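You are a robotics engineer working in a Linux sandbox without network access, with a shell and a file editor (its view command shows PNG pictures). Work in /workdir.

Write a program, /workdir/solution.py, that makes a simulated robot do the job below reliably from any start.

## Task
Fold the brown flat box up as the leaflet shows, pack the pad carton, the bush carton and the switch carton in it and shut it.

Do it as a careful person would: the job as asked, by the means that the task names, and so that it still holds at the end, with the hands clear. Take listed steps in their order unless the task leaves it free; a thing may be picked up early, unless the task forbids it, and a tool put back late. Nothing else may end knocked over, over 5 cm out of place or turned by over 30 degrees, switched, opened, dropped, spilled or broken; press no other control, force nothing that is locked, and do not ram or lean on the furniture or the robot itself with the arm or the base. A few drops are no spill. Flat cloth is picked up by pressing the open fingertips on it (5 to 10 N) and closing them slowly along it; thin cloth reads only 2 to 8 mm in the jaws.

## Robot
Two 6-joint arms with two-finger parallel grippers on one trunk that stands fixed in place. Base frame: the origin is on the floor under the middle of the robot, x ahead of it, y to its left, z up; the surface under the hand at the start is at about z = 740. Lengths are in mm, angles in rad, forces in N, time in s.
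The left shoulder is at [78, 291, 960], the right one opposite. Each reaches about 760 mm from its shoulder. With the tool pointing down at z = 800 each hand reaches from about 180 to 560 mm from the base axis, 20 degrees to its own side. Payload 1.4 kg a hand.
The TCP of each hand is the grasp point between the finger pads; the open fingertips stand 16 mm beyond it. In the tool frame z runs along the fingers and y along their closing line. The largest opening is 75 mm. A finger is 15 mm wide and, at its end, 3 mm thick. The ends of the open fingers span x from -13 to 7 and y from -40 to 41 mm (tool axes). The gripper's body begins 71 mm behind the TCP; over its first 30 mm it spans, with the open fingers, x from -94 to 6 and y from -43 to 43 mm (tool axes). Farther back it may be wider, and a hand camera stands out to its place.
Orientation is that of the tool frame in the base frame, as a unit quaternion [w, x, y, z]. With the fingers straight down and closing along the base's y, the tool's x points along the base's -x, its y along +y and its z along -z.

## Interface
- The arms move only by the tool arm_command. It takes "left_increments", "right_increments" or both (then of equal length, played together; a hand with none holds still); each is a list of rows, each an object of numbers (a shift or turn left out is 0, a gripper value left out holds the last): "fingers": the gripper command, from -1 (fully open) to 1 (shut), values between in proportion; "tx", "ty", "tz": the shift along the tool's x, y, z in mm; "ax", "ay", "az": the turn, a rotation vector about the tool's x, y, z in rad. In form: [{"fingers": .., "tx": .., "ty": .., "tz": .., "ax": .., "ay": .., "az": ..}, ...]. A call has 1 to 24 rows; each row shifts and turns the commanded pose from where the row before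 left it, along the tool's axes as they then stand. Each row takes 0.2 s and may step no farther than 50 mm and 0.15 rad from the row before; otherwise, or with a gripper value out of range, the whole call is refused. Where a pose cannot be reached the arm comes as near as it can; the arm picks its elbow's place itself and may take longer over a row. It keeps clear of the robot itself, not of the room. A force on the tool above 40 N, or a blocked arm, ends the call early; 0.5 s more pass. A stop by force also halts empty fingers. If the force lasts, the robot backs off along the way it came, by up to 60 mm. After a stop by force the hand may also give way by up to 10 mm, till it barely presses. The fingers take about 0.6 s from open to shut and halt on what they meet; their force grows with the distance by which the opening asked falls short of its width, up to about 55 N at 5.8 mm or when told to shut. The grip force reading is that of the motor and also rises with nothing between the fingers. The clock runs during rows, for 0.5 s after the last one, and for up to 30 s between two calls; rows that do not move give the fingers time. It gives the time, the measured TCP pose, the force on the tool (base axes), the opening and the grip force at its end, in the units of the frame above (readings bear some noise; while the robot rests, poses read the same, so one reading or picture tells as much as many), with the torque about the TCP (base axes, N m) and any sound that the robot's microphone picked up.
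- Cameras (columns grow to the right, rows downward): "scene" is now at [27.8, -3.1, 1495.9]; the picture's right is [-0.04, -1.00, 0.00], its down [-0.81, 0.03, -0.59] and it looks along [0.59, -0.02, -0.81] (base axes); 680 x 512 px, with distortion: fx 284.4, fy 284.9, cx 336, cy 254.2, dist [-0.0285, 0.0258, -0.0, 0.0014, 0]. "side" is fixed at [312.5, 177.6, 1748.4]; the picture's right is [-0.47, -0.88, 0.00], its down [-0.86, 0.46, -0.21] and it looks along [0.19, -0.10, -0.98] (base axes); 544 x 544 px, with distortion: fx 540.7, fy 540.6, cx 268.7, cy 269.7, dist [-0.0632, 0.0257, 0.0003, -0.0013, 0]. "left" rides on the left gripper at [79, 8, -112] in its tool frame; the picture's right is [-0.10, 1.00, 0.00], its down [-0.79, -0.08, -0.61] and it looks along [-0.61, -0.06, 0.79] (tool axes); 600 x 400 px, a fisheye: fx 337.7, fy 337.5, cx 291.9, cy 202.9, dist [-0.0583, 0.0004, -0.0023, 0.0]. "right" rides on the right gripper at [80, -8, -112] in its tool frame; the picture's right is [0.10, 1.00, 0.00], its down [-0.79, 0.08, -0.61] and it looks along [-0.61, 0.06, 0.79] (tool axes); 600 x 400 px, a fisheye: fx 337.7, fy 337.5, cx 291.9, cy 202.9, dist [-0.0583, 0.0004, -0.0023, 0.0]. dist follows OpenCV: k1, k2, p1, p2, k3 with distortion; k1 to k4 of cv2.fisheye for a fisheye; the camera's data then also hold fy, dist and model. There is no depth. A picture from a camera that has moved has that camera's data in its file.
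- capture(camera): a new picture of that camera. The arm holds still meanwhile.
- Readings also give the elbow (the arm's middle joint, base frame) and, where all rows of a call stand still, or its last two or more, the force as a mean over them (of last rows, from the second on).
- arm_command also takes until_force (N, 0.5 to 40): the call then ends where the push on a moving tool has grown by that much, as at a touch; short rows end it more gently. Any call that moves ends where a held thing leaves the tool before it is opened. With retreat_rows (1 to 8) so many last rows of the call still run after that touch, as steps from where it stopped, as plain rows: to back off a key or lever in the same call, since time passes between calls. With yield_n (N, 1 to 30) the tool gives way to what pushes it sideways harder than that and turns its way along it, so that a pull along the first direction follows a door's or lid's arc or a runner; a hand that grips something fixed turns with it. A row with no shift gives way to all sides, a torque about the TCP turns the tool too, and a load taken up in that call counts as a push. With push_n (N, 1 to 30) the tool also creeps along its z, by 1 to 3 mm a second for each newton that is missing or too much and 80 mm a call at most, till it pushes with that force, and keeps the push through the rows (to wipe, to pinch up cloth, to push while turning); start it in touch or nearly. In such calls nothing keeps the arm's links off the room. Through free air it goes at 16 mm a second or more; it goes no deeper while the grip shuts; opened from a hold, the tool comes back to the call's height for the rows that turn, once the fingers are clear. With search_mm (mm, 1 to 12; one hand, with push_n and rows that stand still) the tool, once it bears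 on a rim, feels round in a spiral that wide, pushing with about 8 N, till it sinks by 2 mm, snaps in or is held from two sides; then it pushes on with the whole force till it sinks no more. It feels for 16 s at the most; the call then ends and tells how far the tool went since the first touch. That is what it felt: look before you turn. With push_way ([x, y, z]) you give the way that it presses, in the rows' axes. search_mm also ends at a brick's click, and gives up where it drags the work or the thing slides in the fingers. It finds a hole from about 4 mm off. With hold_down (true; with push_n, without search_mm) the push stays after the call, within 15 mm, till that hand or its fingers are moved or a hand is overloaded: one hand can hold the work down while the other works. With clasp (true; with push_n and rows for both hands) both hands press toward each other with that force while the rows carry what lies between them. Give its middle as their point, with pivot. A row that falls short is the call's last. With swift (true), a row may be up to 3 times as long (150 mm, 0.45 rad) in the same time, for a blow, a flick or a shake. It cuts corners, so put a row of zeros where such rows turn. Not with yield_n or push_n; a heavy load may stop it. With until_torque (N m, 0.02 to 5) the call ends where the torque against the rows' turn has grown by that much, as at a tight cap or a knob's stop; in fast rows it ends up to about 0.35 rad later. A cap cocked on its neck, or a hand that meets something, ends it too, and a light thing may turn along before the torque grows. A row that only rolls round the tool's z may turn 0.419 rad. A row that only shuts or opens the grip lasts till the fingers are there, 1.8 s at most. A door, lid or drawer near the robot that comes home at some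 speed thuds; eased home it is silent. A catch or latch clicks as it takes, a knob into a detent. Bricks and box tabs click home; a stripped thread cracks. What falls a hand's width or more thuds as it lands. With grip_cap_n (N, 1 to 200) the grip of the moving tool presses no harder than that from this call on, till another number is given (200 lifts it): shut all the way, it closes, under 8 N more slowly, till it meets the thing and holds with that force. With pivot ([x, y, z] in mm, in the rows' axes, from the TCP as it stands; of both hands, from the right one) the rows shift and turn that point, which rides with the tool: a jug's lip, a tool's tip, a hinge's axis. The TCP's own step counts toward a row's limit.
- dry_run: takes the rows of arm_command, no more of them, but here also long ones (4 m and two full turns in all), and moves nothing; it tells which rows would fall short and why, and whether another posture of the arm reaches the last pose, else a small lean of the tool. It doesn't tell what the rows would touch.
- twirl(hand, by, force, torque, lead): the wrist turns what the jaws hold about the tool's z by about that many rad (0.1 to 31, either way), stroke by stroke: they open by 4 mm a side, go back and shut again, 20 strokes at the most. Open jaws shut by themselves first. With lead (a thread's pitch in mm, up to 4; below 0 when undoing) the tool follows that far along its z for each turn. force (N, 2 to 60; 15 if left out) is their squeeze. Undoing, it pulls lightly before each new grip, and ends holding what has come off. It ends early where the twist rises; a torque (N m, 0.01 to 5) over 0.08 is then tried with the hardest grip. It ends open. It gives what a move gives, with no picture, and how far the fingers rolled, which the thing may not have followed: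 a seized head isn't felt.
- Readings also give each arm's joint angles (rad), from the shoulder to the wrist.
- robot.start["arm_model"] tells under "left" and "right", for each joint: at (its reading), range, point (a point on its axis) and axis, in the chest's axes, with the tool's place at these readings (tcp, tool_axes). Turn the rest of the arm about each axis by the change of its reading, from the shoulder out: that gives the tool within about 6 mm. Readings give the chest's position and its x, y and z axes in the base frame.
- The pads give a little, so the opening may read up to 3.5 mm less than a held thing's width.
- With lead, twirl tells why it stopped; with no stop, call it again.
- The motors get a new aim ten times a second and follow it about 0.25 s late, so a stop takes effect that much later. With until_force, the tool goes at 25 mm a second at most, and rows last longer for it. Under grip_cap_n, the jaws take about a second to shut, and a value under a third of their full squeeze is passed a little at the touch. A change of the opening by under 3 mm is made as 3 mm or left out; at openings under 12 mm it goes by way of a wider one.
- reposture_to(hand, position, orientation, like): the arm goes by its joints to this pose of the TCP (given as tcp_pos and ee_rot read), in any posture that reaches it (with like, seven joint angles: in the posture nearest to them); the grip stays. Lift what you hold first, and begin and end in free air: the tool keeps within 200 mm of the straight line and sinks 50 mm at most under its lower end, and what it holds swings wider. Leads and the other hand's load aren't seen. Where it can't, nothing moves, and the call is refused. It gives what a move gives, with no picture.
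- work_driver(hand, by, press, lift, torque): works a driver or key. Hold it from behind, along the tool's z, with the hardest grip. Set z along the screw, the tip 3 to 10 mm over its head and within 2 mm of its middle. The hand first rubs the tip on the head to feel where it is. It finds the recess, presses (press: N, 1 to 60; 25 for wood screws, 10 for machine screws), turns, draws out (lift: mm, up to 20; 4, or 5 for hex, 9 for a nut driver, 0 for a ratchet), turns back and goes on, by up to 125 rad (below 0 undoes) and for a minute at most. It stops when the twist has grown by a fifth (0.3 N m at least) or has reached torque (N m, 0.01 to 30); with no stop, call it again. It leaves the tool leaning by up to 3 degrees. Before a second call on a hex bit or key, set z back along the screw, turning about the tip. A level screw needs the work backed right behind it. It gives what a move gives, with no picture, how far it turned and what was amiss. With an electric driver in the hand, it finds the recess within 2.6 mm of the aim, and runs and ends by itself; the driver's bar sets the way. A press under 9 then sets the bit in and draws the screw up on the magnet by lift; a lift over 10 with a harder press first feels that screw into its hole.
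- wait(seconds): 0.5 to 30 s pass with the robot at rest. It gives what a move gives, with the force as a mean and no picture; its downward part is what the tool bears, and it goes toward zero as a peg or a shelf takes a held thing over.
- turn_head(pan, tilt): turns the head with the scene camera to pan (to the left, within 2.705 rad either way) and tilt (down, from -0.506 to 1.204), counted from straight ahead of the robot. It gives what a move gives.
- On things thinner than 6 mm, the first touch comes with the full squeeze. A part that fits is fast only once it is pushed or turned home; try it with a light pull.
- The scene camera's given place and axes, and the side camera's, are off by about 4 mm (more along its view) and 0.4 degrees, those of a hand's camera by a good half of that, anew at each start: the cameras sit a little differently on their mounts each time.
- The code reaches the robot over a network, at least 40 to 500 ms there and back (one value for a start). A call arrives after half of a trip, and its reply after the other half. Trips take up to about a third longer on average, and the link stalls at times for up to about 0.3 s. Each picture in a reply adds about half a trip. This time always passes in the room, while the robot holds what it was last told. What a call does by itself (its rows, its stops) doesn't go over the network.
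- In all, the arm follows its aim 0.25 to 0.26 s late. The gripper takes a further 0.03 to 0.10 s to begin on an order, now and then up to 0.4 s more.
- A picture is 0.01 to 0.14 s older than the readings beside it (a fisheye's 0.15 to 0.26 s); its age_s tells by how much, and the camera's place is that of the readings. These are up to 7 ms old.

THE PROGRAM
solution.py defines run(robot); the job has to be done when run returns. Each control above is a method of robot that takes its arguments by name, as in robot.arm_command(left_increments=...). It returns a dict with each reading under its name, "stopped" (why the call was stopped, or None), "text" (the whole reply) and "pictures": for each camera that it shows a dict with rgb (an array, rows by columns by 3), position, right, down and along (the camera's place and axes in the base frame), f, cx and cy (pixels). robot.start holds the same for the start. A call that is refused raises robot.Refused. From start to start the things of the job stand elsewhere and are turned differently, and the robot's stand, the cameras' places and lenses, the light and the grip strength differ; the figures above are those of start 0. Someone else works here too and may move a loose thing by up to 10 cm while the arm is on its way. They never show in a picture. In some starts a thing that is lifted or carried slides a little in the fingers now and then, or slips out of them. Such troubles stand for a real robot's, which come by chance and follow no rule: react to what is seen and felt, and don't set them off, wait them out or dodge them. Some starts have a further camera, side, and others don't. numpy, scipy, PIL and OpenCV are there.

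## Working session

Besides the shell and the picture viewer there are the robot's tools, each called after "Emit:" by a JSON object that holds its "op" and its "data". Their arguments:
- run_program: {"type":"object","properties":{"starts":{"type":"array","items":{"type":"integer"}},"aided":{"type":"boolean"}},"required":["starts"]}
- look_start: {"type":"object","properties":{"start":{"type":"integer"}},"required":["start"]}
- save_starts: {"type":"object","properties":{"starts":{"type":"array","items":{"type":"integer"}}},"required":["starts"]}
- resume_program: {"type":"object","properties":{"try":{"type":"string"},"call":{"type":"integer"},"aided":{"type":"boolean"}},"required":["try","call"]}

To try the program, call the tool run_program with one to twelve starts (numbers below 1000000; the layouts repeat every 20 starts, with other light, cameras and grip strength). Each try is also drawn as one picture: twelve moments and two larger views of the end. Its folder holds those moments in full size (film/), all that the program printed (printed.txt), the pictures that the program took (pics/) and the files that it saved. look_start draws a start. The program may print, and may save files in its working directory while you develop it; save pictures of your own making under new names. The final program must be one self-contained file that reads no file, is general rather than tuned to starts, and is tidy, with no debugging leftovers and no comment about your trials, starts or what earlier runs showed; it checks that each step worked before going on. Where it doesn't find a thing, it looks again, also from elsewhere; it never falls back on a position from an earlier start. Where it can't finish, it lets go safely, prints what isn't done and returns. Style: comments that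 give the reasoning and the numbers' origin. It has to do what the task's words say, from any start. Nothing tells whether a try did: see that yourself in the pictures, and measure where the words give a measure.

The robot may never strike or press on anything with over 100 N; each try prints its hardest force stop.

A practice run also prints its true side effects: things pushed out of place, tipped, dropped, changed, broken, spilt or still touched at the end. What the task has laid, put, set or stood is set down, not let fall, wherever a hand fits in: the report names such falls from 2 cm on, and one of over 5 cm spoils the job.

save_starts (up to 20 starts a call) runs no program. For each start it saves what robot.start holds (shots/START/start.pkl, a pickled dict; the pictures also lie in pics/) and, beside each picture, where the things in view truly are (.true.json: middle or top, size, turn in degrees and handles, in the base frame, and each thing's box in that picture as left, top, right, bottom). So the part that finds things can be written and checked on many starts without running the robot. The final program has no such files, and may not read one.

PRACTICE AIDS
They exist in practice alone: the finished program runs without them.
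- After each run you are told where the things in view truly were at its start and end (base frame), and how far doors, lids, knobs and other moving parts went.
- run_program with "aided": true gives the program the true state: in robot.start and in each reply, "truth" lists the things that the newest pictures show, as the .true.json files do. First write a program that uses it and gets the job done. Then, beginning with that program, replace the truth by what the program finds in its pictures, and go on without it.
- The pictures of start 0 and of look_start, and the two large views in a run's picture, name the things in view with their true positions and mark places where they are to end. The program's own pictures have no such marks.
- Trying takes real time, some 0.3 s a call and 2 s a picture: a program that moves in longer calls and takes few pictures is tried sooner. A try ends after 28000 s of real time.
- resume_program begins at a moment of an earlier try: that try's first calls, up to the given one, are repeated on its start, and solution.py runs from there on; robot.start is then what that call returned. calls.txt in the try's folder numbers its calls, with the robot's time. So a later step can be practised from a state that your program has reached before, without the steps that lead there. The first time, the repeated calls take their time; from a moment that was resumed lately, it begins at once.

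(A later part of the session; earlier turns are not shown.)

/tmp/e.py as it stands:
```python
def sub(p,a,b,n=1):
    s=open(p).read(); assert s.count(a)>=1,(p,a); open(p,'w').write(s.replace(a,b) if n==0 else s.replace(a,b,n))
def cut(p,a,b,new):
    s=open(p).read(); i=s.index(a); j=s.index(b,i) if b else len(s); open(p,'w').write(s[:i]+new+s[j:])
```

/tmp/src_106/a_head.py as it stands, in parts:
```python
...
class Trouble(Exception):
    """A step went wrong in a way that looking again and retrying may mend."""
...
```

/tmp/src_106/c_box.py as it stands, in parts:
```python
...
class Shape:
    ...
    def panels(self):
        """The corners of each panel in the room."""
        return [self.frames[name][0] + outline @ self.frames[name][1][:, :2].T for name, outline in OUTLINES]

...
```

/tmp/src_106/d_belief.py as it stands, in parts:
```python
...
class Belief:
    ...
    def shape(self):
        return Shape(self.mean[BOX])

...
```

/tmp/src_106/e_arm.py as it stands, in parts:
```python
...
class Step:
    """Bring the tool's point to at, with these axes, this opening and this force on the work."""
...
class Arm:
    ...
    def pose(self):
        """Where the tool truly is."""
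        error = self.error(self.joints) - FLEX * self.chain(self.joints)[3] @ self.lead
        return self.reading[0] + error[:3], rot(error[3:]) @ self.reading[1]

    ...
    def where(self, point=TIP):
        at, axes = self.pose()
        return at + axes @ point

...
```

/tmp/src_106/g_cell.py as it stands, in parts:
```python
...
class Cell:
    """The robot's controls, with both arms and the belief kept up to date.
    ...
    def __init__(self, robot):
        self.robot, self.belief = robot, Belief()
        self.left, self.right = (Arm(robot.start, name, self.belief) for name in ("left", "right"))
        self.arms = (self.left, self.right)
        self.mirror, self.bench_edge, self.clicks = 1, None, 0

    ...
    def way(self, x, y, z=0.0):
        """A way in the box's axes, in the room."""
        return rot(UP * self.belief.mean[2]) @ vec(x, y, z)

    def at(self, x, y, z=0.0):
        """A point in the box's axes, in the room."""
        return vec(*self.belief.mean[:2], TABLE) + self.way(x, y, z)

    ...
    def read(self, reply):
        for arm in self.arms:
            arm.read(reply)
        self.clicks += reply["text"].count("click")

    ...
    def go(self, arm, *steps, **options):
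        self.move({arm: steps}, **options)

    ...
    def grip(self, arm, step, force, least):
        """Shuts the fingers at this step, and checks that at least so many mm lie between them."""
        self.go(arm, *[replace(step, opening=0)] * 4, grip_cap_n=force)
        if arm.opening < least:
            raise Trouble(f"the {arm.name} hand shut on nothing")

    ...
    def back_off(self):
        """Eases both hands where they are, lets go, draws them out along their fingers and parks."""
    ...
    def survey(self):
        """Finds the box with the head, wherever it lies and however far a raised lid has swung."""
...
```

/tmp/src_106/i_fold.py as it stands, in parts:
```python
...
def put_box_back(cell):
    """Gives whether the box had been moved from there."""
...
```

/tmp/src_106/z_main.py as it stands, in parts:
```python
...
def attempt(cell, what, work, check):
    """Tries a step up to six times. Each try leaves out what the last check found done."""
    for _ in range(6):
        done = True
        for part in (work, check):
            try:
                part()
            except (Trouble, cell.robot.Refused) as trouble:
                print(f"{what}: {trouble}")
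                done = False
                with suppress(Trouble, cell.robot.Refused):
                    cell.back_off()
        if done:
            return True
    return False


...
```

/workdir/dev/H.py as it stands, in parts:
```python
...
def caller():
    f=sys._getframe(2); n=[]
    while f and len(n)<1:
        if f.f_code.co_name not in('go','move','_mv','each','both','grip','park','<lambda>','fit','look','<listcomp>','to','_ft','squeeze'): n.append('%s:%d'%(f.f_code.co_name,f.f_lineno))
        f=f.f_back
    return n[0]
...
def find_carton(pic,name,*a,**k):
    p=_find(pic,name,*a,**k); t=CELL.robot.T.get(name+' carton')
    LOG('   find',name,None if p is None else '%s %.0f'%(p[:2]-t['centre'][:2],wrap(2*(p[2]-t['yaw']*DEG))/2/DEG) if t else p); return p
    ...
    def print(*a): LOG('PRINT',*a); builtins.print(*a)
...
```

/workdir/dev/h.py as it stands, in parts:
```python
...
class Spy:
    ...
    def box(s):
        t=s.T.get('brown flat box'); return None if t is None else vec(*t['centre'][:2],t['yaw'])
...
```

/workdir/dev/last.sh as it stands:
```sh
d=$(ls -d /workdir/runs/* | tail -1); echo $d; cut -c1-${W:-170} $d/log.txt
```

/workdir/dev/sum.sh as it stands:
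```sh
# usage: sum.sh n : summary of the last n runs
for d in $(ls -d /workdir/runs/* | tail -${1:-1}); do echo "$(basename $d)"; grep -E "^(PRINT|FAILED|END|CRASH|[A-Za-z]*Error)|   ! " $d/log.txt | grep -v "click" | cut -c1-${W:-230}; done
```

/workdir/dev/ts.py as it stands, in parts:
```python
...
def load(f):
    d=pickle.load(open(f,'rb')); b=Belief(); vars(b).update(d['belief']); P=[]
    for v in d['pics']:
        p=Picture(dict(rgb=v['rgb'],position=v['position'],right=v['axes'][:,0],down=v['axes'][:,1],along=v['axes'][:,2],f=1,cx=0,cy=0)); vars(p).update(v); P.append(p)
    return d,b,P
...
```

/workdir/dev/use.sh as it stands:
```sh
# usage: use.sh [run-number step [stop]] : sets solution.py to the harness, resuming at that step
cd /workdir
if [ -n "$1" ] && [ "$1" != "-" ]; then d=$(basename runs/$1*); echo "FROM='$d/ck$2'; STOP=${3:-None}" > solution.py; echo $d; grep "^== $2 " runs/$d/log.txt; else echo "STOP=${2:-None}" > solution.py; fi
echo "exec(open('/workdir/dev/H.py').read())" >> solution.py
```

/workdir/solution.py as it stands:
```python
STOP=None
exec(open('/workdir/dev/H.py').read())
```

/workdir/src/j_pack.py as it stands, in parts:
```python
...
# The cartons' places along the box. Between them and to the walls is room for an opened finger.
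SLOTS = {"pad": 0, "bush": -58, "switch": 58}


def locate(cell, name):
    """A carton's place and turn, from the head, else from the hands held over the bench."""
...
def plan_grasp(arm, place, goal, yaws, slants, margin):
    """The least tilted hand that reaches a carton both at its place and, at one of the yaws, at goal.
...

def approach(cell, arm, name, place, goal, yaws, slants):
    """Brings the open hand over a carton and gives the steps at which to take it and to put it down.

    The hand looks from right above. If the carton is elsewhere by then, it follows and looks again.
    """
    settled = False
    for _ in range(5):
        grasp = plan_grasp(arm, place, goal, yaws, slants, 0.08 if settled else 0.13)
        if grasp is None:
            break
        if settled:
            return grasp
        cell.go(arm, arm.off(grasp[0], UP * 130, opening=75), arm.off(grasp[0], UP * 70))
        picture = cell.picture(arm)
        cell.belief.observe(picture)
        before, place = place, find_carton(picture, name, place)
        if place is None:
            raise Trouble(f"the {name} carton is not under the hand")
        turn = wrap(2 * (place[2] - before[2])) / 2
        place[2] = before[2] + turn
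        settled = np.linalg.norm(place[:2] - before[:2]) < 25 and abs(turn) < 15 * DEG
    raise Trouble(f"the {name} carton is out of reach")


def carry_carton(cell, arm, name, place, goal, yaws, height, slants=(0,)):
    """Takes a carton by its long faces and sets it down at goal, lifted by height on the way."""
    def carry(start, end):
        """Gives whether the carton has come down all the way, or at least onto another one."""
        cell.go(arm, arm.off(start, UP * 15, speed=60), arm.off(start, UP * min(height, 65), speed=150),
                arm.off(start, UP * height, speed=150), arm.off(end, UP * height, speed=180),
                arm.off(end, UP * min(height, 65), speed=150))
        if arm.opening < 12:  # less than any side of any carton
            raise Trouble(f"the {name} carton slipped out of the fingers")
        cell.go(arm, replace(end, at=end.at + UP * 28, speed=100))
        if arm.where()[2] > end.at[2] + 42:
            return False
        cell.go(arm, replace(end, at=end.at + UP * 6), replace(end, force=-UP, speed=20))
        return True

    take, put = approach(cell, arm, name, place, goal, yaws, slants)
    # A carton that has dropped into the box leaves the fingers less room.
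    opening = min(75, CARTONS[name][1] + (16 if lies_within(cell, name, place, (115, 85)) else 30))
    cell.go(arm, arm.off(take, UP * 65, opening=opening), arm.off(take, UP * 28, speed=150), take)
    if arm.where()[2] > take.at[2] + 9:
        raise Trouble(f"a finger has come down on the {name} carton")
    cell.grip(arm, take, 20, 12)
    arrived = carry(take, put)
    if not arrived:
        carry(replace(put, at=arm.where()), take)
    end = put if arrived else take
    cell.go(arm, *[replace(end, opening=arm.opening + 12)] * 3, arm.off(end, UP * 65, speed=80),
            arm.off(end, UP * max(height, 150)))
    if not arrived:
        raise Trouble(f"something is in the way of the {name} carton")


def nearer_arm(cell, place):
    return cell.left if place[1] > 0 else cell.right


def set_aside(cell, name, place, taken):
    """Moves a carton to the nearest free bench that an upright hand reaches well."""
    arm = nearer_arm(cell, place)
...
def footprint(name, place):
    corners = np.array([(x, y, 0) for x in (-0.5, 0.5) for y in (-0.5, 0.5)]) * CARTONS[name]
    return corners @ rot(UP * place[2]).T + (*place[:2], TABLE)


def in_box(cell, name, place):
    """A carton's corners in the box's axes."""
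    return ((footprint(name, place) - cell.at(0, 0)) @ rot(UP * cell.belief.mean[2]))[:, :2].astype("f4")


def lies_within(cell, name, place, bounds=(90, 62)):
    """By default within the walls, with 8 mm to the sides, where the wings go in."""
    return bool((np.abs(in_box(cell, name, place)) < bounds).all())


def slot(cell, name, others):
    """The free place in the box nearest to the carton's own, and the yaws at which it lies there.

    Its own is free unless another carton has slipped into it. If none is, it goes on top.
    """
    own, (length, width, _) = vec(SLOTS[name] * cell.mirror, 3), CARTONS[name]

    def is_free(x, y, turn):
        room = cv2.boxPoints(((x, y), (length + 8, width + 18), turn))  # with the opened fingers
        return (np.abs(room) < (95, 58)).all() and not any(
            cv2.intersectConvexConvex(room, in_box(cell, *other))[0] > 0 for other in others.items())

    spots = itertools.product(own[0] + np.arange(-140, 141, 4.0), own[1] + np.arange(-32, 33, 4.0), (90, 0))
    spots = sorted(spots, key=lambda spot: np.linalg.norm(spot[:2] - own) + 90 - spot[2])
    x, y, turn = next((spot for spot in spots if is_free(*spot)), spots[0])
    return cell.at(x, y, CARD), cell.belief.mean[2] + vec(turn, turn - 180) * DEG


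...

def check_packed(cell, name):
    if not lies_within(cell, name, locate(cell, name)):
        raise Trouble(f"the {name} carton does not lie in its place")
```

```bash
cd /workdir; sed -n 72,80p runs/106_start28/calls.txt; sed -n 278,284p runs/106_start21/calls.txt; grep -B22 "! 281 stopped" runs/106_start21/log.txt | head -16 | cut -c1-170; python3 - <<'EOF'
import pickle,numpy as np
for f in ('106_start28/ck4','106_start21/ck7'):
    d=pickle.load(open('/workdir/runs/'+f+'.pkl','rb')); print(d['n'],d['cell'].get('mirror'),d['cell'].get('bench_edge'),d['belief']['mean'][:3])
EOF
ls runs/106_start28 runs/106_start28/film | head -40 | tr '\n' ' '
```

```text
72 124.0 s arm_command
73 125.2 s wait
74 125.5 s capture
75 128.2 s arm_command
76 129.6 s arm_command
77 130.5 s reposture_to
78 131.5 s reposture_to
79 134.3 s arm_command
80 137.1 s arm_command
278 543.9 s capture
279 546.9 s arm_command
280 548.6 s arm_command
281 553.0 s arm_command
282 554.0 s reposture_to
283 554.9 s reposture_to
284 557.6 s arm_command
sights:200 f e[3,0,-1] o75 L2 F[2,1,-1] #259 
sights:198 b e[-2,-2,-2] o75 L4 F[-2,-1,1] #260 
sights:200 b e[0,-1,-2] o75 L2 F[3,-1,-2] #263 
   scan {'e+-': (96, 92.7)}
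   scan {'e--': (94, 93.0)}
   fit p261 344 dbox [ 2.3 -0.4] 0.2 e+-:96/93
   fit p261 245 dbox [ 3.2 -1.7] 0.1 e+-:96/93
   fit p261 165 dbox [ 2.9 -1.4] 0.2 e+-:96/93
== 7 fold in the back ears call 263 t 497.0 real 703
fold_ears:109 b e[-1,0,-1] o75 L2 F[2,0,-1] #264 
__init__:90 f e[1,-2,0] o70 L6 F[-1,0,2] #265 
press:96 f e[0,-2,1] o70 L52 F[-1,0,19] #266 
roll_over:205 b e[-3,-2,-3] o64 L2 F[2,2,0] #267 
   fit p268 163 dbox [ 3.8 -0.3] 0.2 s-:97/92 e+-:96/93
roll_over:208 b e[1,0,-3] o16 L2 F[2,1,0] #270 e++=4
roll_over:209 b e[0,0,-3] o2 L1 F[2,1,1] #271 box [365, 7, 742] -180.0 t0 e++=14
71 1 244.0 [378.75136674 -40.31342617   2.90209785]
263 1 236.0 [368.91208851   5.6057934    3.14446839]
runs/106_start28: calls.txt ck1.pkl ck10.pkl ck11.pkl ck12.pkl ck13.pkl ck14.pkl ck15.pkl ck2.pkl ck3.pkl ck4.pkl ck5.pkl ck6.pkl ck7.pkl ck8.pkl ck9.pkl film film.png log.txt p005.pkl p006.pkl p009.pkl p012.pkl p015.pkl p018.pkl p022.pkl p025.pkl p028.pkl p030.pkl p031.pkl p034.pkl p037.pkl p040.pkl p043.pkl p047.pkl p050.pkl p053.pkl p055.pkl p056.pkl 
```

```bash
cd /workdir; sh dev/use.sh 106_start28 4 5; cat >> solution.py <<'EOF'
_g=Spy.__getattr__
def _ga(s,k):
    f=_g(s,k)
    def g(**kw):
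        rep=f(**kw)
        if k=='arm_command' and s.n>=75:
            for h in ('left','right'):
                for r in kw.get(h+'_increments',[])[:6]: LOG('     row',h,{a:round(b,3) for a,b in r.items()})
            LOG(rep['text'][:1500])
        if s.n>=76: raise SystemError
        return rep
    return g
Spy.__getattr__=_ga
EOF
```

```text
106_start28
== 4 fold up the far side call 71 t 118.2 real 196
```

Emit:
{"op": "resume_program", "data": {"try": "106_start28", "call": 71, "aided": true}}

```text
start 28: the program ran to its end; ended at 131 s after 5 calls; force stops 0; side effects: kit box inner is still touched; kit box flap is still touched; picture: runs/107_start28/film.png
truly, at the start (base frame, mm): brown flat box middle [375.0, -43.0, 741.0], turned 166.0 degrees; pad carton middle [607.0, 274.0, 748.0], turned -127.0 degrees; brown flat box inside top [374.0, -45.0, 743.0], turned 166.0 degrees; bush carton middle [419.0, -402.0, 750.0], turned -11.0 degrees; switch carton middle [446.0, -513.0, 751.0], turned 72.0 degrees; brown flat box lid flap middle [309.0, -312.0, 741.0], turned to 0.0 degrees (shut 90.0, open 0.0); brown flat box lid middle [330.0, -227.0, 741.0], turned to -0.0 degrees (shut 90.0, open 0.0); brown flat box right lid wing middle [216.0, -202.0, 741.0], turned to 0.0 degrees (shut 90.0, open 0.0); brown flat box right side middle [251.0, -13.0, 741.0], turned to 0.0 degrees (shut 90.0, open 0.0); brown flat box right front ear middle [275.0, 82.0, 741.0], turned to -0.0 degrees (shut 90.0, open 0.0); brown flat box back wall middle [352.0, -138.0, 741.0], turned to -0.0 degrees (shut 90.0, open 0.0); brown flat box left lid wing middle [442.0, -258.0, 741.0], turned to 0.0 degrees (shut 90.0, open 0.0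); brown flat box front wall middle [398.0, 51.0, 741.0], turned to -0.0 degrees (shut 90.0, open 0.0); brown flat box right back ear middle [228.0, -107.0, 741.0], turned to 0.0 degrees (shut 90.0, open 0.0); brown flat box wall top middle [405.0, 79.0, 741.0], turned to -0.0 degrees (shut 90.0, open 0.0); brown flat box inner wall middle [411.0, 107.0, 741.0], turned to -0.0 degrees (shut 90.0, open 0.0)
truly, at the end (base frame, mm): brown flat box middle [339.0, 22.0, 742.0], turned 179.0 degrees; pad carton middle [607.0, 274.0, 748.0], turned -127.0 degrees; brown flat box inside top [339.0, 21.0, 743.0], turned 179.0 degrees; bush carton middle [457.0, -400.0, 750.0], turned -10.0 degrees; switch carton middle [446.0, -513.0, 751.0], turned 72.0 degrees; brown flat box lid flap middle [332.0, -254.0, 741.0], turned to 0.0 degrees (shut 90.0, open 0.0); brown flat box inner wall middle [343.0, 177.0, 741.0], turned to 0.1 degrees (shut 90.0, open 0.0); brown flat box wall top middle [342.0, 149.0, 741.0], turned to -0.1 degrees (shut 90.0, open 0.0); brown flat box front wall middle [342.0, 120.0, 741.0], turned to -0.0 degrees (shut 90.0, open 0.0); brown flat box lid middle [334.0, -167.0, 741.0], turned to -0.0 degrees (shut 90.0, open 0.0); brown flat box right front ear middle [215.0, 123.0, 742.0], turned to 0.1 degrees (shut 90.0, open 0.0); brown flat box right lid wing middle [218.0, -167.0, 741.0], turned to -0.0 degrees (shut 90.0, open 0.0); brown flat box left lid wing middle [450.0, -173.0, 742.0], turned to 0.1 degrees (shut 90.0, open 0.0); brown flat box left front ear middle [469.0, 117.0, 742.0], turned to 0.0 degrees (shut 90.0, open 0.0); brown flat box back wall middle [337.0, -75.0, 742.0], turned to 0.0 degrees (shut 90.0, open 0.0); brown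 flat box right side middle [212.0, 26.0, 742.0], turned to 0.0 degrees (shut 90.0, open 0.0)
truly, parts that move: brown flat box lid flap turns from 90 (shut) to 0 (open) degrees: 0 at the start, 0 to 0 on the way, 0 at the end; brown flat box lid turns from 90 (shut) to 0 (open) degrees: -0 at the start, -0.1 to -0 on the way, -0 at the end; brown flat box right lid wing turns from 90 (shut) to 0 (open) degrees: 0 at the start, 0 to 0 on the way, -0 at the end; brown flat box right side turns from 90 (shut) to 0 (open) degrees: 0 at the start, 0 to 0 on the way, 0 at the end; brown flat box right front ear turns from 90 (shut) to 0 (open) degrees: -0 at the start, -0 to 0.1 on the way, 0.1 at the end; brown flat box back wall turns from 90 (shut) to 0 (open) degrees: -0 at the start, -0 to -0 on the way, 0 at the end; brown flat box left lid wing turns from 90 (shut) to 0 (open) degrees: 0 at the start, 0 to 0.1 on the way, 0.1 at the end; brown flat box front wall turns from 90 (shut) to 0 (open) degrees: -0 at the start, -0 to -0 on the way, -0 at the end
```

```bash
cd /workdir; W=260 sh dev/last.sh | grep -vE "^(truth|chest|head|  File|    )" | head -70; grep "     row" $(ls -d runs/* | tail -1)/log.txt | tail -12
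```

```text
/workdir/runs/107_start28
from 106_start28/ck4
== 4 fold up the far side call 71 t 0 real 0
drag:254 f e[3,-4,3] o0 L6 F[5,-1,0] b e[2,-2,-1] o0 L3 F[0,1,1] #72 box [375, -43, 741] 166.0 t0  pad[607, 274, 748, -127, 0] bush[457, -400, 750, -10, 0] switch[446, -513, 751, 72, 0]
   fit p73 134 dbox [1.6 0.9] -0.1
t: 128.0
left_tcp_pos: [411.3, 102.8, 757.0]
left_ee_rot: [0.0, 0.55, 0.835, -0.019]
left_ft_force: [-1.0, -0.4, 10.8]
left_wrist_torque: [0.01, 0.03, -0.01]
left_opening: 0.0
left_gripper_force: 43.2
left_joint angles: [0.559, 0.878, 0.0, 1.478, 0.785, 1.534, -0.606]
left_elbow: [249.0, 182.0, 1128.9]
right_tcp_pos: [304.3, -310.1, 757.4]
right_ee_rot: [-0.008, -0.245, 0.969, 0.002]
right_ft_force: [1.8, 0.9, 13.1]
right_wrist_torque: [0.03, 0.04, 0.06]
right_opening: 0.0
right_gripper_force: 28.4
right_joint angles: [0.038, 0.449, 0.0, 2.283, 0.426, 1.571, -0.457]
right_elbow: [194.0, -295.0, 1198.1]
left joints allow a turn about the tool's z of: [1.396, -2.793]
right joints allow a turn about the tool's z of: [2.618, -1.571]
drag:258 f e[2,-1,1] o0 L32 F[1,1,11] b e[1,-2,2] o0 L15 F[-2,-1,13] #75 box [375, -43, 742] 166.0 t0 
t: 131.0
left_tcp_pos: [330.6, 178.9, 757.8]
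left_ee_rot: [0.005, 0.504, 0.864, -0.018]
left_ft_force: [2.9, -3.5, 8.5]
left_wrist_torque: [0.0, -0.04, 0.0]
left_opening: 0.0
left_gripper_force: 42.8
left_joint angles: [0.482, 0.559, 0.0, 2.077, 0.499, 1.534, -0.574]
left_elbow: [202.0, 226.0, 1184.1]
right_tcp_pos: [328.5, -244.8, 757.8]
right_ee_rot: [-0.012, -0.356, 0.934, 0.002]
right_ft_force: [-3.0, -4.4, 10.8]
right_wrist_torque: [-0.01, -0.01, -0.04]
right_opening: 0.0
right_gripper_force: 28.8
right_joint angles: [0.272, 0.531, 0.0, 2.138, 0.497, 1.569, -0.456]
right_elbow: [208.0, -259.0, 1187.9]
left joints allow a turn about the tool's z of: [1.396, -2.793]
right joints allow a turn about the tool's z of: [2.618, -1.571]
drag:266 f e[-98,56,1] o0 L149 F[1,1,11] b e[10,70,2] o0 L94 F[-2,-1,13] #76 box [339, 22, 742] 179.0 t0 
CRASH ^^^^^^^^^^^^^^^^^^
SystemError

     row left {'tx': 38.054, 'ty': -14.559, 'tz': -6.147, 'ax': 0.04, 'ay': 0.084, 'az': -0.038}
     row left {'tx': 10.412, 'ty': -4.014, 'tz': 0.178, 'ax': -0.001, 'ay': -0.002, 'az': -0.009}
     row left {'tx': 10.343, 'ty': -3.956, 'tz': 0.184, 'ax': -0.001, 'ay': -0.002, 'az': -0.009}
     row left {'tx': 10.277, 'ty': -3.895, 'tz': 0.191, 'ax': -0.001, 'ay': -0.002, 'az': -0.009}
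     row left {'tx': 10.213, 'ty': -3.833, 'tz': 0.199, 'ax': -0.001, 'ay': -0.002, 'az': -0.01}
     row left {'tx': 10.152, 'ty': -3.769, 'tz': 0.206, 'ax': -0.001, 'ay': -0.002, 'az': -0.01}
     row right {'tx': -28.56, 'ty': 11.487, 'tz': -2.349, 'ax': -0.027, 'ay': -0.074, 'az': -0.028}
     row right {'tx': -4.36, 'ty': 4.442, 'tz': 0.507, 'ax': -0.002, 'ay': 0.003, 'az': -0.024}
     row right {'tx': -5.327, 'ty': 4.085, 'tz': 0.666, 'ax': -0.001, 'ay': -0.0, 'az': -0.025}
     row right {'tx': -5.514, 'ty': 4.094, 'tz': 0.691, 'ax': -0.001, 'ay': 0.0, 'az': -0.025}
     row right {'tx': -5.703, 'ty': 4.096, 'tz': 0.717, 'ax': -0.001, 'ay': 0.0, 'az': -0.025}
     row right {'tx': -5.892, 'ty': 4.092, 'tz': 0.743, 'ax': -0.001, 'ay': 0.0, 'az': -0.025}
```

```bash
cd /workdir; cat > /tmp/p1.py <<'EOF'
exec(open('/tmp/e.py').read())
p='src/j_pack.py'
cut(p,'def carry_carton','def nearer_arm','''def carry_carton(cell, arm, name, place, goal, yaws, height, slants=(0,)):
    """Takes a carton by its long faces and sets it down at goal, lifted by height on the way."""
    def carry(start, end):
        """Gives whether the carton has come down all the way, or at least onto another one."""
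        low, lifted = min(height, 65), start.at[2] - take.at[2]
        cell.go(arm, *[arm.off(start, UP * max(rise - lifted, 0), speed=speed)
                       for rise, speed in ((15, 60), (low, 150), (height, 150))],
                arm.off(end, UP * height, speed=180), arm.off(end, UP * low, speed=150))
        if arm.opening < THINNEST:
            return False
        cell.go(arm, replace(end, at=end.at + UP * 28, speed=100))
        if arm.where()[2] > end.at[2] + 42:
            return False
        cell.go(arm, replace(end, at=end.at + UP * 6), replace(end, force=-UP, speed=20))
        return True

    take, put = approach(cell, arm, name, place, goal, yaws, slants)
    # A carton that has dropped into the box leaves the fingers less room.
    opening = min(75, CARTONS[name][1] + (16 if lies_within(cell, name, place, (115, 85)) else 30))
    cell.go(arm, arm.off(take, UP * 65, opening=opening), arm.off(take, UP * 28, speed=150), take)
    if arm.where()[2] > take.at[2] + 9:
        raise Trouble(f"a finger has come down on the {name} carton")
    cell.grip(arm, take, 20, THINNEST)
    arrived = False
    with suppress(Trouble):  # held up on its way, the carton is taken back rather than let fall
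        arrived = carry(take, put)
    if arm.opening < THINNEST:
        raise Trouble(f"the {name} carton slipped out of the fingers")
    if not arrived:
        carry(Step(arm.where(), arm.pose()[1]), take)
    end = put if arrived else take
    cell.go(arm, *[replace(end, opening=arm.opening + 12)] * 3, arm.off(end, UP * 65, speed=80),
            arm.off(end, UP * max(height, 150)))
    if not arrived:
        raise Trouble(f"something is in the way of the {name} carton")


''')
sub(p,'''SLOTS = {"pad": 0, "bush": -58, "switch": 58}
''','''SLOTS = {"pad": 0, "bush": -58, "switch": 58}
THINNEST = 12  # an opening less than any side of any carton
''')
cut(p,'def slot(','def check_packed','''def has_room(cell, name, others, x, y, turn):
    """Whether a carton and the fingers opened round it fit in at this place and turn in the box."""
    length, width, _ = CARTONS[name]
    room = cv2.boxPoints(((x, y), (length + 8, width + 18), turn))
    return (np.abs(room) < (95, 58)).all() and not any(
        cv2.intersectConvexConvex(room, in_box(cell, *other))[0] > 0 for other in others.items())


def slot(cell, name, others):
    """The free place in the box nearest to the carton's own, and the yaws at which it lies there.

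    Its own is free unless another carton has slipped into it. If none is, it goes on top.
    """
    own = vec(SLOTS[name] * cell.mirror, 3)
    spots = itertools.product(own[0] + np.arange(-140, 141, 4.0), own[1] + np.arange(-32, 33, 4.0), (90, 0))
    spots = sorted(spots, key=lambda spot: np.linalg.norm(spot[:2] - own) + 90 - spot[2])
    x, y, turn = next((spot for spot in spots if has_room(cell, name, others, *spot)), spots[0])
    return cell.at(x, y, CARD), cell.belief.mean[2] + vec(turn, turn - 180) * DEG


def pack(cell, name):
    place = locate(cell, name)
    if put_box_back(cell):
        place = locate(cell, name)
    arm, picture = nearer_arm(cell, place), cell.survey()
    others = {other: find_carton(picture, other) for other in CARTONS if other != name}
    others = {other: found for other, found in others.items() if found is not None}
    if lies_within(cell, name, place):
        # It has slipped in. Where the fingers fit round it, it is taken once more and set down.
        x, y = in_box(cell, name, place).mean(0).tolist()
        turn = (place[2] - cell.belief.mean[2]) / DEG
        if name in cell.retaken or not has_room(cell, name, others, x, y, turn):
            return
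        cell.retaken.add(name)
        arm = cell.front
    goal, yaws = slot(cell, name, others)
    # A slanted hand would hold the carton tilted, so one that lies too far out is first fetched in.
    if plan_grasp(arm, place, goal, yaws, (0,), 0.16) is None:
        set_aside(cell, name, place, cell.belief.shape().panels() + [footprint(*o) for o in others.items()])
        place = locate(cell, name)
        arm = nearer_arm(cell, place)
    # The front arm only has to clear the 54 mm wall, the back arm the open lid.
    top = max(corners[:, 2].max() for corners in cell.belief.shape().panels()) - TABLE
    carry_carton(cell, arm, name, place, goal, yaws, 80 if arm is cell.front else top + 40)


''')
sub('src/g_cell.py','self.mirror, self.bench_edge, self.clicks = 1, None, 0','self.mirror, self.bench_edge, self.clicks, self.retaken = 1, None, 0, set()')
p='src/z_main.py'
cut(p,'    for _ in range(6):','        if done:','''    faults = (Trouble, cell.robot.Refused, ValueError, cv2.error)  # a useless picture can upset a fit
    for _ in range(6):
        done = True
        for part in (work, check):
            try:
                part()
            except faults as trouble:
                print(f"{what}: {trouble}")
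                done = False
                with suppress(*faults):
                    cell.back_off()
''')
EOF
python3 /tmp/p1.py; sh dev/use.sh 106_start33 12; cat >> solution.py <<'EOF'
_go=Cell.go; DONE=set()
def _g(c,arm,*steps,**k):
    f=sys._getframe(1)
    if f.f_code.co_name=='carry' and len(steps)==1 and f.f_back.f_locals['name'] not in DONE and f.f_back.f_locals['height']>50:
        n=f.f_back.f_locals['name']; DONE.add(n); s=steps[0]; d={'pad':(12,5,60),'bush':(8,-8,50),'switch':(-4,4,45)}[n]
        s=replace(s,at=s.at+d,axes=rot(UP*0.15)@s.axes); _go(c,arm,s); _go(c,arm,*[replace(s,opening=75)]*3); _go(c,arm,*[replace(s,opening=0)]*5); raise Trouble('x')
    return _go(c,arm,*steps,**k)
Cell.go=_g
EOF
sed -i "s/'to','_ft','squeeze')/'to','_ft','squeeze','_g')/" dev/H.py
```

```text
106_start33
== 12 pack the pad carton call 426 t 863.1 real 1323
```

Emit:
{"op": "resume_program", "data": {"try": "106_start33", "call": 426, "aided": true}}

```text
start 33: the program ran to its end; ended at 1118 s after 132 calls; force stops 0; side effects: kit pad was dropped, not set down; kit bush was dropped, not set down; pad carton was let fall 9 cm into its place; bush carton was let fall 6 cm into its place; picture: runs/108_start33/film.png
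truly, at the start (base frame, mm): brown flat box middle [374.0, 34.0, 741.0], turned 172.0 degrees; pad carton middle [377.0, 341.0, 748.0], turned -11.0 degrees; brown flat box inside top [374.0, 32.0, 743.0], turned 172.0 degrees; bush carton middle [601.0, -307.0, 750.0], turned 54.0 degrees; switch carton middle [410.0, -372.0, 751.0], turned -56.0 degrees; brown flat box lid middle [348.0, -153.0, 741.0], turned to -0.0 degrees (shut 90.0, open 0.0); brown flat box right lid wing middle [232.0, -140.0, 741.0], turned to 0.0 degrees (shut 90.0, open 0.0); brown flat box right front ear middle [262.0, 148.0, 741.0], turned to -0.0 degrees (shut 90.0, open 0.0); brown flat box front wall middle [388.0, 130.0, 741.0], turned to -0.0 degrees (shut 90.0, open 0.0); brown flat box wall top middle [392.0, 159.0, 741.0], turned to -0.0 degrees (shut 90.0, open 0.0); brown flat box right side middle [248.0, 52.0, 741.0], turned to 0.0 degrees (shut 90.0, open 0.0); brown flat box back wall middle [360.0, -62.0, 741.0], turned to -0.0 degrees (shut 90.0, open 0.0); brown flat box lid flap middle [335.0, -240.0, 741.0], turned to 0.0 degrees (shut 90.0, open 0.0); brown flat box right back ear middle [235.0, -44.0, 741.0], turned to 0.0 degrees (shut 90.0, open 0.0); brown flat box inner wall middle [396.0, 187.0, 741.0], turned to -0.0 degrees (shut 90.0, open 0.0); brown flat box left lid wing middle [462.0, -173.0, 741.0], turned to 0.0 degrees (shut 90.0, open 0.0)
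truly, at the end (base frame, mm): brown flat box middle [351.0, -6.0, 741.0], turned -173.0 degrees; pad carton middle [379.0, -1.0, 751.0], turned -84.0 degrees; brown flat box inside top [351.0, -8.0, 743.0], turned -173.0 degrees; bush carton middle [434.0, 2.0, 753.0], turned 97.0 degrees; switch carton middle [407.0, -393.0, 751.0], turned -57.0 degrees; brown flat box lid flap middle [375.0, -214.0, 869.0], turned to 67.7 degrees (shut 90.0, open 0.0); brown flat box right lid wing middle [273.0, -174.0, 820.0], turned to 92.0 degrees (shut 90.0, open 0.0); brown flat box lid middle [370.0, -173.0, 804.0], turned to 23.7 degrees (shut 90.0, open 0.0); brown flat box left lid wing middle [464.0, -152.0, 820.0], turned to 92.3 degrees (shut 90.0, open 0.0); brown flat box back wall middle [362.0, -101.0, 750.0], turned to 19.2 degrees (shut 90.0, open 0.0); brown flat box right back ear middle [286.0, -82.0, 766.0], turned to 89.5 degrees (shut 90.0, open 0.0); brown flat box wall top middle [343.0, 62.0, 793.0], turned to 85.0 degrees (shut 90.0, open 0.0); brown flat box front wall middle [342.0, 66.0, 767.0], turned to 89.5 degrees (shut 90.0, open 0.0); brown flat box inner wall middle [343.0, 58.0, 768.0], turned to 94.2 degrees (shut 90.0, open 0.0); brown flat box right front ear middle [272.0, 54.0, 766.0], turned to 89.6 degrees (shut 90.0, open 0.0); brown flat box left front ear middle [415.0, 70.0, 767.0], turned to 89.6 degrees (shut 90.0, open 0.0)
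truly, parts that move: brown flat box lid turns from 90 (shut) to 0 (open) degrees: -0 at the start, -1.9 to 57.5 on the way, 23.7 at the end; brown flat box right lid wing turns from 90 (shut) to 0 (open) degrees: 0 at the start, 0 to 159.8 on the way, 92 at the end; brown flat box right front ear turns from 90 (shut) to 0 (open) degrees: -0 at the start, -27.8 to 166.2 on the way, 89.6 at the end; brown flat box front wall turns from 90 (shut) to 0 (open) degrees: -0 at the start, -5.2 to 90.7 on the way, 89.5 at the end; brown flat box wall top turns from 90 (shut) to 0 (open) degrees: -0 at the start, -0.2 to 98.7 on the way, 85 at the end; brown flat box right side turns from 90 (shut) to 0 (open) degrees: 0 at the start, 0 to 146.2 on the way, 91 at the end; brown flat box back wall turns from 90 (shut) to 0 (open) degrees: -0 at the start, -7.9 to 88.8 on the way, 19.2 at the end; brown flat box lid flap turns from 90 (shut) to 0 (open) degrees: 0 at the start, -20.2 to 124.3 on the way, 67.7 at the end
pack the pad carton: the pad carton slipped out of the fingers
pack the bush carton: the bush carton slipped out of the fingers
pack the bush carton: the bush carton does not lie in its place
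pack the bush carton: a finger has come down on the bush carton
pack the bush carton: the bush carton does not lie in its place
pack the bush carton: a finger has come down on the bush carton
pack the bush carton: the bush carton does not lie in its place
pack the bush carton: a finger has come down on the bush carton
pack the bush carton: the bush carton does not lie in its place
pack the bush carton: a finger has come down on the bush carton
pack the bush carton: the bush carton does not lie in its place
pack the bush carton: the bush carton does not lie in its place
```

```bash
cd /workdir; W=150 sh dev/last.sh | sed '/^== 15/q' | grep -vE "^(locate|   fit|back_off|   find)" | sed -E 's/ F\[[^]]*\]//g; s/ L[0-9]+//g' | head -70; W=200 sh dev/sum.sh | tail -1
```

```text
/workdir/runs/108_start33
from 106_start33/ck12
== 12 pack the pad carton call 426 t 0 real 0
approach:56 f e[1,1,-1] o75 #430 s+=91 s-=91 e--=90
carry_carton:87 f e[1,1,-1] o75 #433 
carry_carton:90 f e[2,1,-3] o54 #434 
carry:73 f e[0,2,-3] o54 #435  pad[362, -12, 817, -90, 0]
carry:78 f e[1,2,-1] o54 #436  pad[373, -9, 841, -82, 1]
   ! 437 heard: thud
carry:78 f e[0,2,-1] o75 #437  pad[373, -9, 751, -82, 0]
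carry:78 f e[1,1,0] o0 #438 
PRINT pack the pad carton: the pad carton slipped out of the fingers
approach:56 f e[0,2,2] o75 #447 
carry_carton:87 f e[-1,1,0] o69 #450 
carry_carton:90 f e[0,1,0] o54 #451 
carry:73 f e[2,-3,-6] o54 #452  pad[360, -5, 813, -91, 1]
carry:78 f e[1,0,-1] o54 #453  pad[361, -8, 782, -91, 0]
carry:81 f e[1,0,-3] o54 #454  pad[361, -8, 752, -91, 0]
carry_carton:99 f e[1,-2,-5] o66 #455 box [362, -6, 741] 179.0 t0 
== 13 pack the bush carton call 457 t 923.5 real 69
approach:56 b e[-6,4,9] o75 #461 
carry_carton:87 b e[-1,2,2] o62 #464 
carry_carton:90 b e[0,2,0] o31 #465 
carry:73 b e[1,-1,-1] o31 #466  bush[421, -7, 818, 90, 0]
carry:78 b e[0,0,-1] o31 #467  bush[427, -14, 830, 99, 0]
carry:78 b e[0,-1,-1] o75 #468  bush[427, -14, 753, 99, 0]
carry:78 b e[0,0,0] o0 #469 
PRINT pack the bush carton: the bush carton slipped out of the fingers
PRINT pack the bush carton: the bush carton does not lie in its place
approach:56 b e[0,-1,3] o75 #481 
carry_carton:87 b e[-32,-11,40] o51 #484 box [375, 2, 784] 180.0 t25 s-=89 pad[383, 0, 791, -90, 25] bush[441, -5, 766, 98, 25]
PRINT pack the bush carton: a finger has come down on the bush carton
PRINT pack the bush carton: the bush carton does not lie in its place
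approach:56 f e[-1,2,1] o75 #496 
carry_carton:87 f e[-8,-1,45] o50 #499 box [374, -5, 745] -174.0 t2 
PRINT pack the bush carton: a finger has come down on the bush carton
PRINT pack the bush carton: the bush carton does not lie in its place
approach:56 f e[-1,0,-3] o75 #511 
carry_carton:87 f e[-10,1,44] o51 #514 box [376, -5, 749] -174.0 t4  pad[402, -3, 757, -84, 4] bush[449, -3, 755, 104, 4]
PRINT pack the bush carton: a finger has come down on the bush carton
PRINT pack the bush carton: the bush carton does not lie in its place
approach:56 f e[1,0,2] o75 #526 
carry_carton:87 f e[-9,1,44] o50 #529 box [379, -5, 750] -173.0 t5  pad[405, -3, 758, -83, 5] bush[452, -3, 755, 104, 5]
PRINT pack the bush carton: a finger has come down on the bush carton
PRINT pack the bush carton: the bush carton does not lie in its place
approach:56 f e[-1,1,2] o75 #541 
carry_carton:87 f e[-13,1,5] o51 #544 box [375, -16, 741] -169.0 t0  pad[406, -9, 751, -81, 0] bush[458, -4, 753, 101, 0]
carry_carton:90 f e[-6,1,1] o35 #545 box [373, -20, 741] -167.0 t0  pad[404, -13, 751, -79, 0]
carry:73 f e[0,-3,-9] o34 #546 box [352, -3, 798] -174.0 t1  pad[383, 1, 808, -86, 1] bush[436, 4, 811, 96, 1]
carry:78 f e[-1,-1,-3] o34 #547 box [354, -6, 767] -174.0 t1  pad[385, -2, 778, -86, 1] bush[438, 2, 781, 96, 1]
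carry:81 f e[1,-2,-1] o34 #548 box [351, -6, 742] -173.0 t0  pad[382, -2, 752, -86, 0] bush[435, 3, 754, 97, 1]
carry_carton:99 f e[-3,1,5] o46 #549 box [351, -6, 741] -173.0 t0 
PRINT pack the bush carton: the bush carton does not lie in its place
FAILED pack the bush carton
END #558 box [351, -6, 741] -173.0 t0 front=90 top=85 inner=94 back=19 lid=24 flap=68 w+=92 w-=92 e++=90 e+-=90 e--=90  pad[379, -1, 751, -84, 0] bush
END #558 box [351, -6, 741] -173.0 t0 front=90 top=85 inner=94 back=19 lid=24 flap=68 w+=92 w-=92 e++=90 e+-=90 e--=90  pad[379, -1, 751, -84, 0] bush[434, 2, 753, 97, 0] switch[407, -393, 751, -57, 0
```

```bash
cd /workdir; for f in $(grep -l "carton slipped" runs/*/log.txt | grep -v 108_); do echo $f; grep -B6 "carton slipped" $f | grep -E "^carry|thud" | sed -E 's/ F\[[^]]*\]//g; s/ L[0-9]+//g' | cut -c1-130; done | head -50; sed -n '/^== 12/,/^== 13/p' runs/106_start35/log.txt | grep -m1 -E "pad\[" | cut -c1-10; grep -E "^(43[0-9]|44[0-9]|45[0-9]|46[0-9]|47[0-9]|48[0-9]) " runs/106_start37/calls.txt | sed -n '53,58p' | tr '\n' ';'
```

```text
runs/099_start19/log.txt
carry_carton:64 b e[-1,-1,0] o62 #444 
carry_carton:65 b e[0,-2,-2] o31 #445 
carry_carton:66 b e[1,0,3] o0 #450  bush[434, -4, 753, -89, 0]
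carry_carton:66 b e[1,0,3] o0 #450 
runs/102_start13/log.txt
carry_carton:64 f e[-1,6,-1] o75 #459 
carry_carton:65 f e[-1,7,-1] o54 #460  pad[376, 336, 748, -11, 0]
carry_carton:66 f e[3,0,-1] o0 #464 
carry_carton:66 f e[3,0,-1] o0 #464 
runs/106_start35/log.txt
carry_carton:85 f e[0,2,1] o75 #467 
carry_carton:88 f e[0,1,-1] o54 #468 
carry:71 f e[3,0,1] o0 #472 
carry:71 f e[3,0,1] o0 #472 
runs/106_start37/log.txt
carry_carton:85 b e[-1,0,2] o60 #482 
carry_carton:88 b e[0,0,-1] o29 #483 
   ! 484 heard: thud
carry:71 b e[2,-1,1] o0 #487  switch[533, -466, 751, 26, 0]
carry:71 b e[2,-1,1] o0 #487 
carry:71 f
482 1122.9 s arm_command;483 1126.3 s arm_command;484 1130.4 s arm_command;485 1131.5 s reposture_to;486 1132.7 s reposture_to;487 1137.3 s arm_command;
```

```bash
cd /workdir; cat > /tmp/p1.py <<'EOF'
exec(open('/tmp/e.py').read())
p='src/j_pack.py'
sub('src/g_cell.py','self.mirror, self.bench_edge, self.clicks, self.retaken = 1, None, 0, set()','self.mirror, self.bench_edge, self.clicks = 1, None, 0')
cut(p,'    if lies_within(cell, name, place):\n        # It has slipped','    goal, yaws = slot','')
sub(p,'''    place = locate(cell, name)
    if put_box_back''','''    place = locate(cell, name)
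    if lies_within(cell, name, place):
        return
    if put_box_back''')
sub(p,'''def approach(cell, arm, name, place, goal, yaws, slants):''','''def is_cramped(cell, name, place):
    """Whether a carton has slipped into the box with a long face too near a wall for a finger."""
    faces = in_box(cell, name, place).mean(0) + np.outer((1, -1), rot(UP * (place[2] - cell.belief.mean[2]))[:2, 1]
                                                          * (CARTONS[name][1] / 2 + 14))
    return lies_within(cell, name, place, (115, 85)) and (np.abs(faces) > (97, 60)).any()


def approach(cell, arm, name, place, goal, yaws, slants, across):''')
sub(p,'''        grasp = plan_grasp(arm, place, goal, yaws, slants, 0.08 if settled else 0.13)''','''        grasp = plan_grasp(arm, place + UP * across, goal, yaws + across, slants, 0.08 if settled else 0.13)''')
cut(p,'    take, put = approach(','    if arm.where()[2] > take','''    length, width, _ = CARTONS[name]
    by_ends = length < 66 and is_cramped(cell, name, place)
    take, put = approach(cell, arm, name, place, goal, yaws, slants, by_ends * 90 * DEG)
    # In the box the fingers have less room, and they need time to narrow before they go down.
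    spare = 16 if lies_within(cell, name, place, (115, 85)) else 30
    over = arm.off(take, UP * 65, opening=min(75, (length if by_ends else width) + spare))
    cell.go(arm, *[over] * (4 if spare < 30 else 1), arm.off(take, UP * 28, speed=150), take)
''')
sub(p,'''def lies_within(cell, name, place, bounds=(90, 62)):
    """By default within the walls, with 8 mm to the sides, where the wings go in."""''','''def lies_within(cell, name, place, bounds=(94, 63)):
    """By default within the walls, with the room to spare that the wings and the flap take."""''')
cut(p,'def has_room','def pack(','''def slot(cell, name, others):
    """The free place in the box nearest to the carton's own, and the yaws at which it lies there.

    Its own is free unless another carton has slipped into it. If none is, it goes on top.
    """
    own, (length, width, _) = vec(SLOTS[name] * cell.mirror, 3), CARTONS[name]

    def is_free(x, y, turn):
        room = cv2.boxPoints(((x, y), (length + 8, width + 18), turn))  # with the opened fingers
        return (np.abs(room) < (95, 58)).all() and not any(
            cv2.intersectConvexConvex(room, in_box(cell, *other))[0] > 0 for other in others.items())

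    spots = itertools.product(own[0] + np.arange(-140, 141, 4.0), own[1] + np.arange(-32, 33, 4.0), (90, 0))
    spots = sorted(spots, key=lambda spot: np.linalg.norm(spot[:2] - own) + 90 - spot[2])
    x, y, turn = next((spot for spot in spots if is_free(*spot)), spots[0])
    return cell.at(x, y, CARD), cell.belief.mean[2] + vec(turn, turn - 180) * DEG


''')
EOF
python3 /tmp/p1.py; cat > dev/drop.py <<'EOF'
# drop hook: DROPS[name] = list of (dx,dy,dz,turn) from the slot, used in turn
_go=Cell.go
def _g(c,arm,*steps,**k):
    f=sys._getframe(1)
    if f.f_code.co_name=='carry' and len(steps)==5 and DROPS.get(f.f_back.f_locals['name']) and f.f_back.f_locals['height']>50:
        d=DROPS[f.f_back.f_locals['name']].pop(0); s=steps[3]
        s=replace(s,at=s.at+d[:3],axes=rot(UP*d[3]*DEG)@s.axes); _go(c,arm,*steps[:3],s); _go(c,arm,*[replace(s,opening=75)]*3); _go(c,arm,*[replace(s,opening=0)]*5); raise Trouble('x')
    return _go(c,arm,*steps,**k)
Cell.go=_g
EOF
sh dev/use.sh 106_start33 12 15; cat >> solution.py <<'EOF'
DROPS={'pad':[(0,60,0,20)],'bush':[(22,0,0,0)],'switch':[(30,-130,0,-20)]}
exec(open('/workdir/dev/drop.py').read())
EOF
```

```text
106_start33
== 12 pack the pad carton call 426 t 863.1 real 1323
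```

Emit:
{"op": "resume_program", "data": {"try": "106_start33", "call": 426, "aided": true}}

```text
start 33: the program ran to its end; ended at 1069 s after 121 calls; force stops 0; side effects: kit bush was dropped, not set down; kit pad was dropped, not set down; pad carton was let fall 5 cm into its place; bush carton was let fall 19 cm into its place; picture: runs/109_start33/film.png
truly, at the start (base frame, mm): brown flat box middle [374.0, 34.0, 741.0], turned 172.0 degrees; pad carton middle [377.0, 341.0, 748.0], turned -11.0 degrees; brown flat box inside top [374.0, 32.0, 743.0], turned 172.0 degrees; bush carton middle [601.0, -307.0, 750.0], turned 54.0 degrees; switch carton middle [410.0, -372.0, 751.0], turned -56.0 degrees; brown flat box lid middle [348.0, -153.0, 741.0], turned to -0.0 degrees (shut 90.0, open 0.0); brown flat box right lid wing middle [232.0, -140.0, 741.0], turned to 0.0 degrees (shut 90.0, open 0.0); brown flat box right front ear middle [262.0, 148.0, 741.0], turned to -0.0 degrees (shut 90.0, open 0.0); brown flat box front wall middle [388.0, 130.0, 741.0], turned to -0.0 degrees (shut 90.0, open 0.0); brown flat box wall top middle [392.0, 159.0, 741.0], turned to -0.0 degrees (shut 90.0, open 0.0); brown flat box right side middle [248.0, 52.0, 741.0], turned to 0.0 degrees (shut 90.0, open 0.0); brown flat box back wall middle [360.0, -62.0, 741.0], turned to -0.0 degrees (shut 90.0, open 0.0); brown flat box lid flap middle [335.0, -240.0, 741.0], turned to 0.0 degrees (shut 90.0, open 0.0); brown flat box right back ear middle [235.0, -44.0, 741.0], turned to 0.0 degrees (shut 90.0, open 0.0); brown flat box inner wall middle [396.0, 187.0, 741.0], turned to -0.0 degrees (shut 90.0, open 0.0); brown flat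 box left lid wing middle [462.0, -173.0, 741.0], turned to 0.0 degrees (shut 90.0, open 0.0)
truly, at the end (base frame, mm): brown flat box middle [383.0, -6.0, 741.0], turned -179.0 degrees; pad carton middle [406.0, -23.0, 751.0], turned 103.0 degrees; brown flat box inside top [383.0, -8.0, 743.0], turned -179.0 degrees; bush carton middle [462.0, -11.0, 753.0], turned 92.0 degrees; switch carton middle [407.0, -393.0, 751.0], turned -57.0 degrees; brown flat box lid flap middle [387.0, -214.0, 870.0], turned to 67.7 degrees (shut 90.0, open 0.0); brown flat box right lid wing middle [289.0, -164.0, 821.0], turned to 92.1 degrees (shut 90.0, open 0.0); brown flat box lid middle [386.0, -174.0, 805.0], turned to 24.6 degrees (shut 90.0, open 0.0); brown flat box left lid wing middle [482.0, -161.0, 821.0], turned to 92.3 degrees (shut 90.0, open 0.0); brown flat box back wall middle [385.0, -102.0, 750.0], turned to 19.4 degrees (shut 90.0, open 0.0); brown flat box right back ear middle [312.0, -76.0, 766.0], turned to 89.5 degrees (shut 90.0, open 0.0); brown flat box wall top middle [381.0, 63.0, 793.0], turned to 85.0 degrees (shut 90.0, open 0.0); brown flat box front wall middle [381.0, 66.0, 767.0], turned to 89.5 degrees (shut 90.0, open 0.0); brown flat box inner wall middle [381.0, 59.0, 768.0], turned to 94.1 degrees (shut 90.0, open 0.0); brown flat box left front ear middle [454.0, 64.0, 768.0], turned to 89.6 degrees (shut 90.0, open 0.0); brown flat box left back ear middle [457.0, -73.0, 768.0], turned to 89.5 degrees (shut 90.0, open 0.0)
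truly, parts that move: brown flat box lid turns from 90 (shut) to 0 (open) degrees: -0 at the start, -0 to 25 on the way, 24.6 at the end; brown flat box right lid wing turns from 90 (shut) to 0 (open) degrees: 0 at the start, 0 to 92.1 on the way, 92.1 at the end; brown flat box right front ear turns from 90 (shut) to 0 (open) degrees: -0 at the start, -0 to -0 on the way, -0 at the end; brown flat box front wall turns from 90 (shut) to 0 (open) degrees: -0 at the start, -0 to 89.5 on the way, 89.5 at the end; brown flat box wall top turns from 90 (shut) to 0 (open) degrees: -0 at the start, -0 to 85 on the way, 85 at the end; brown flat box right side turns from 90 (shut) to 0 (open) degrees: 0 at the start, 0 to 91.1 on the way, 91 at the end; brown flat box back wall turns from 90 (shut) to 0 (open) degrees: -0 at the start, -0 to 19.9 on the way, 19.4 at the end; brown flat box lid flap turns from 90 (shut) to 0 (open) degrees: 0 at the start, 0 to 67.7 on the way, 67.7 at the end
pack the pad carton: the pad carton slipped out of the fingers
pack the bush carton: the bush carton slipped out of the fingers
pack the bush carton: the bush carton does not lie in its place
pack the bush carton: a finger has come down on the bush carton
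pack the bush carton: the bush carton does not lie in its place
pack the bush carton: a finger has come down on the bush carton
pack the bush carton: the bush carton does not lie in its place
pack the bush carton: a finger has come down on the bush carton
pack the bush carton: the bush carton does not lie in its place
pack the bush carton: a finger has come down on the bush carton
pack the bush carton: the bush carton does not lie in its place
pack the bush carton: a finger has come down on the bush carton
pack the bush carton: the bush carton does not lie in its place
```

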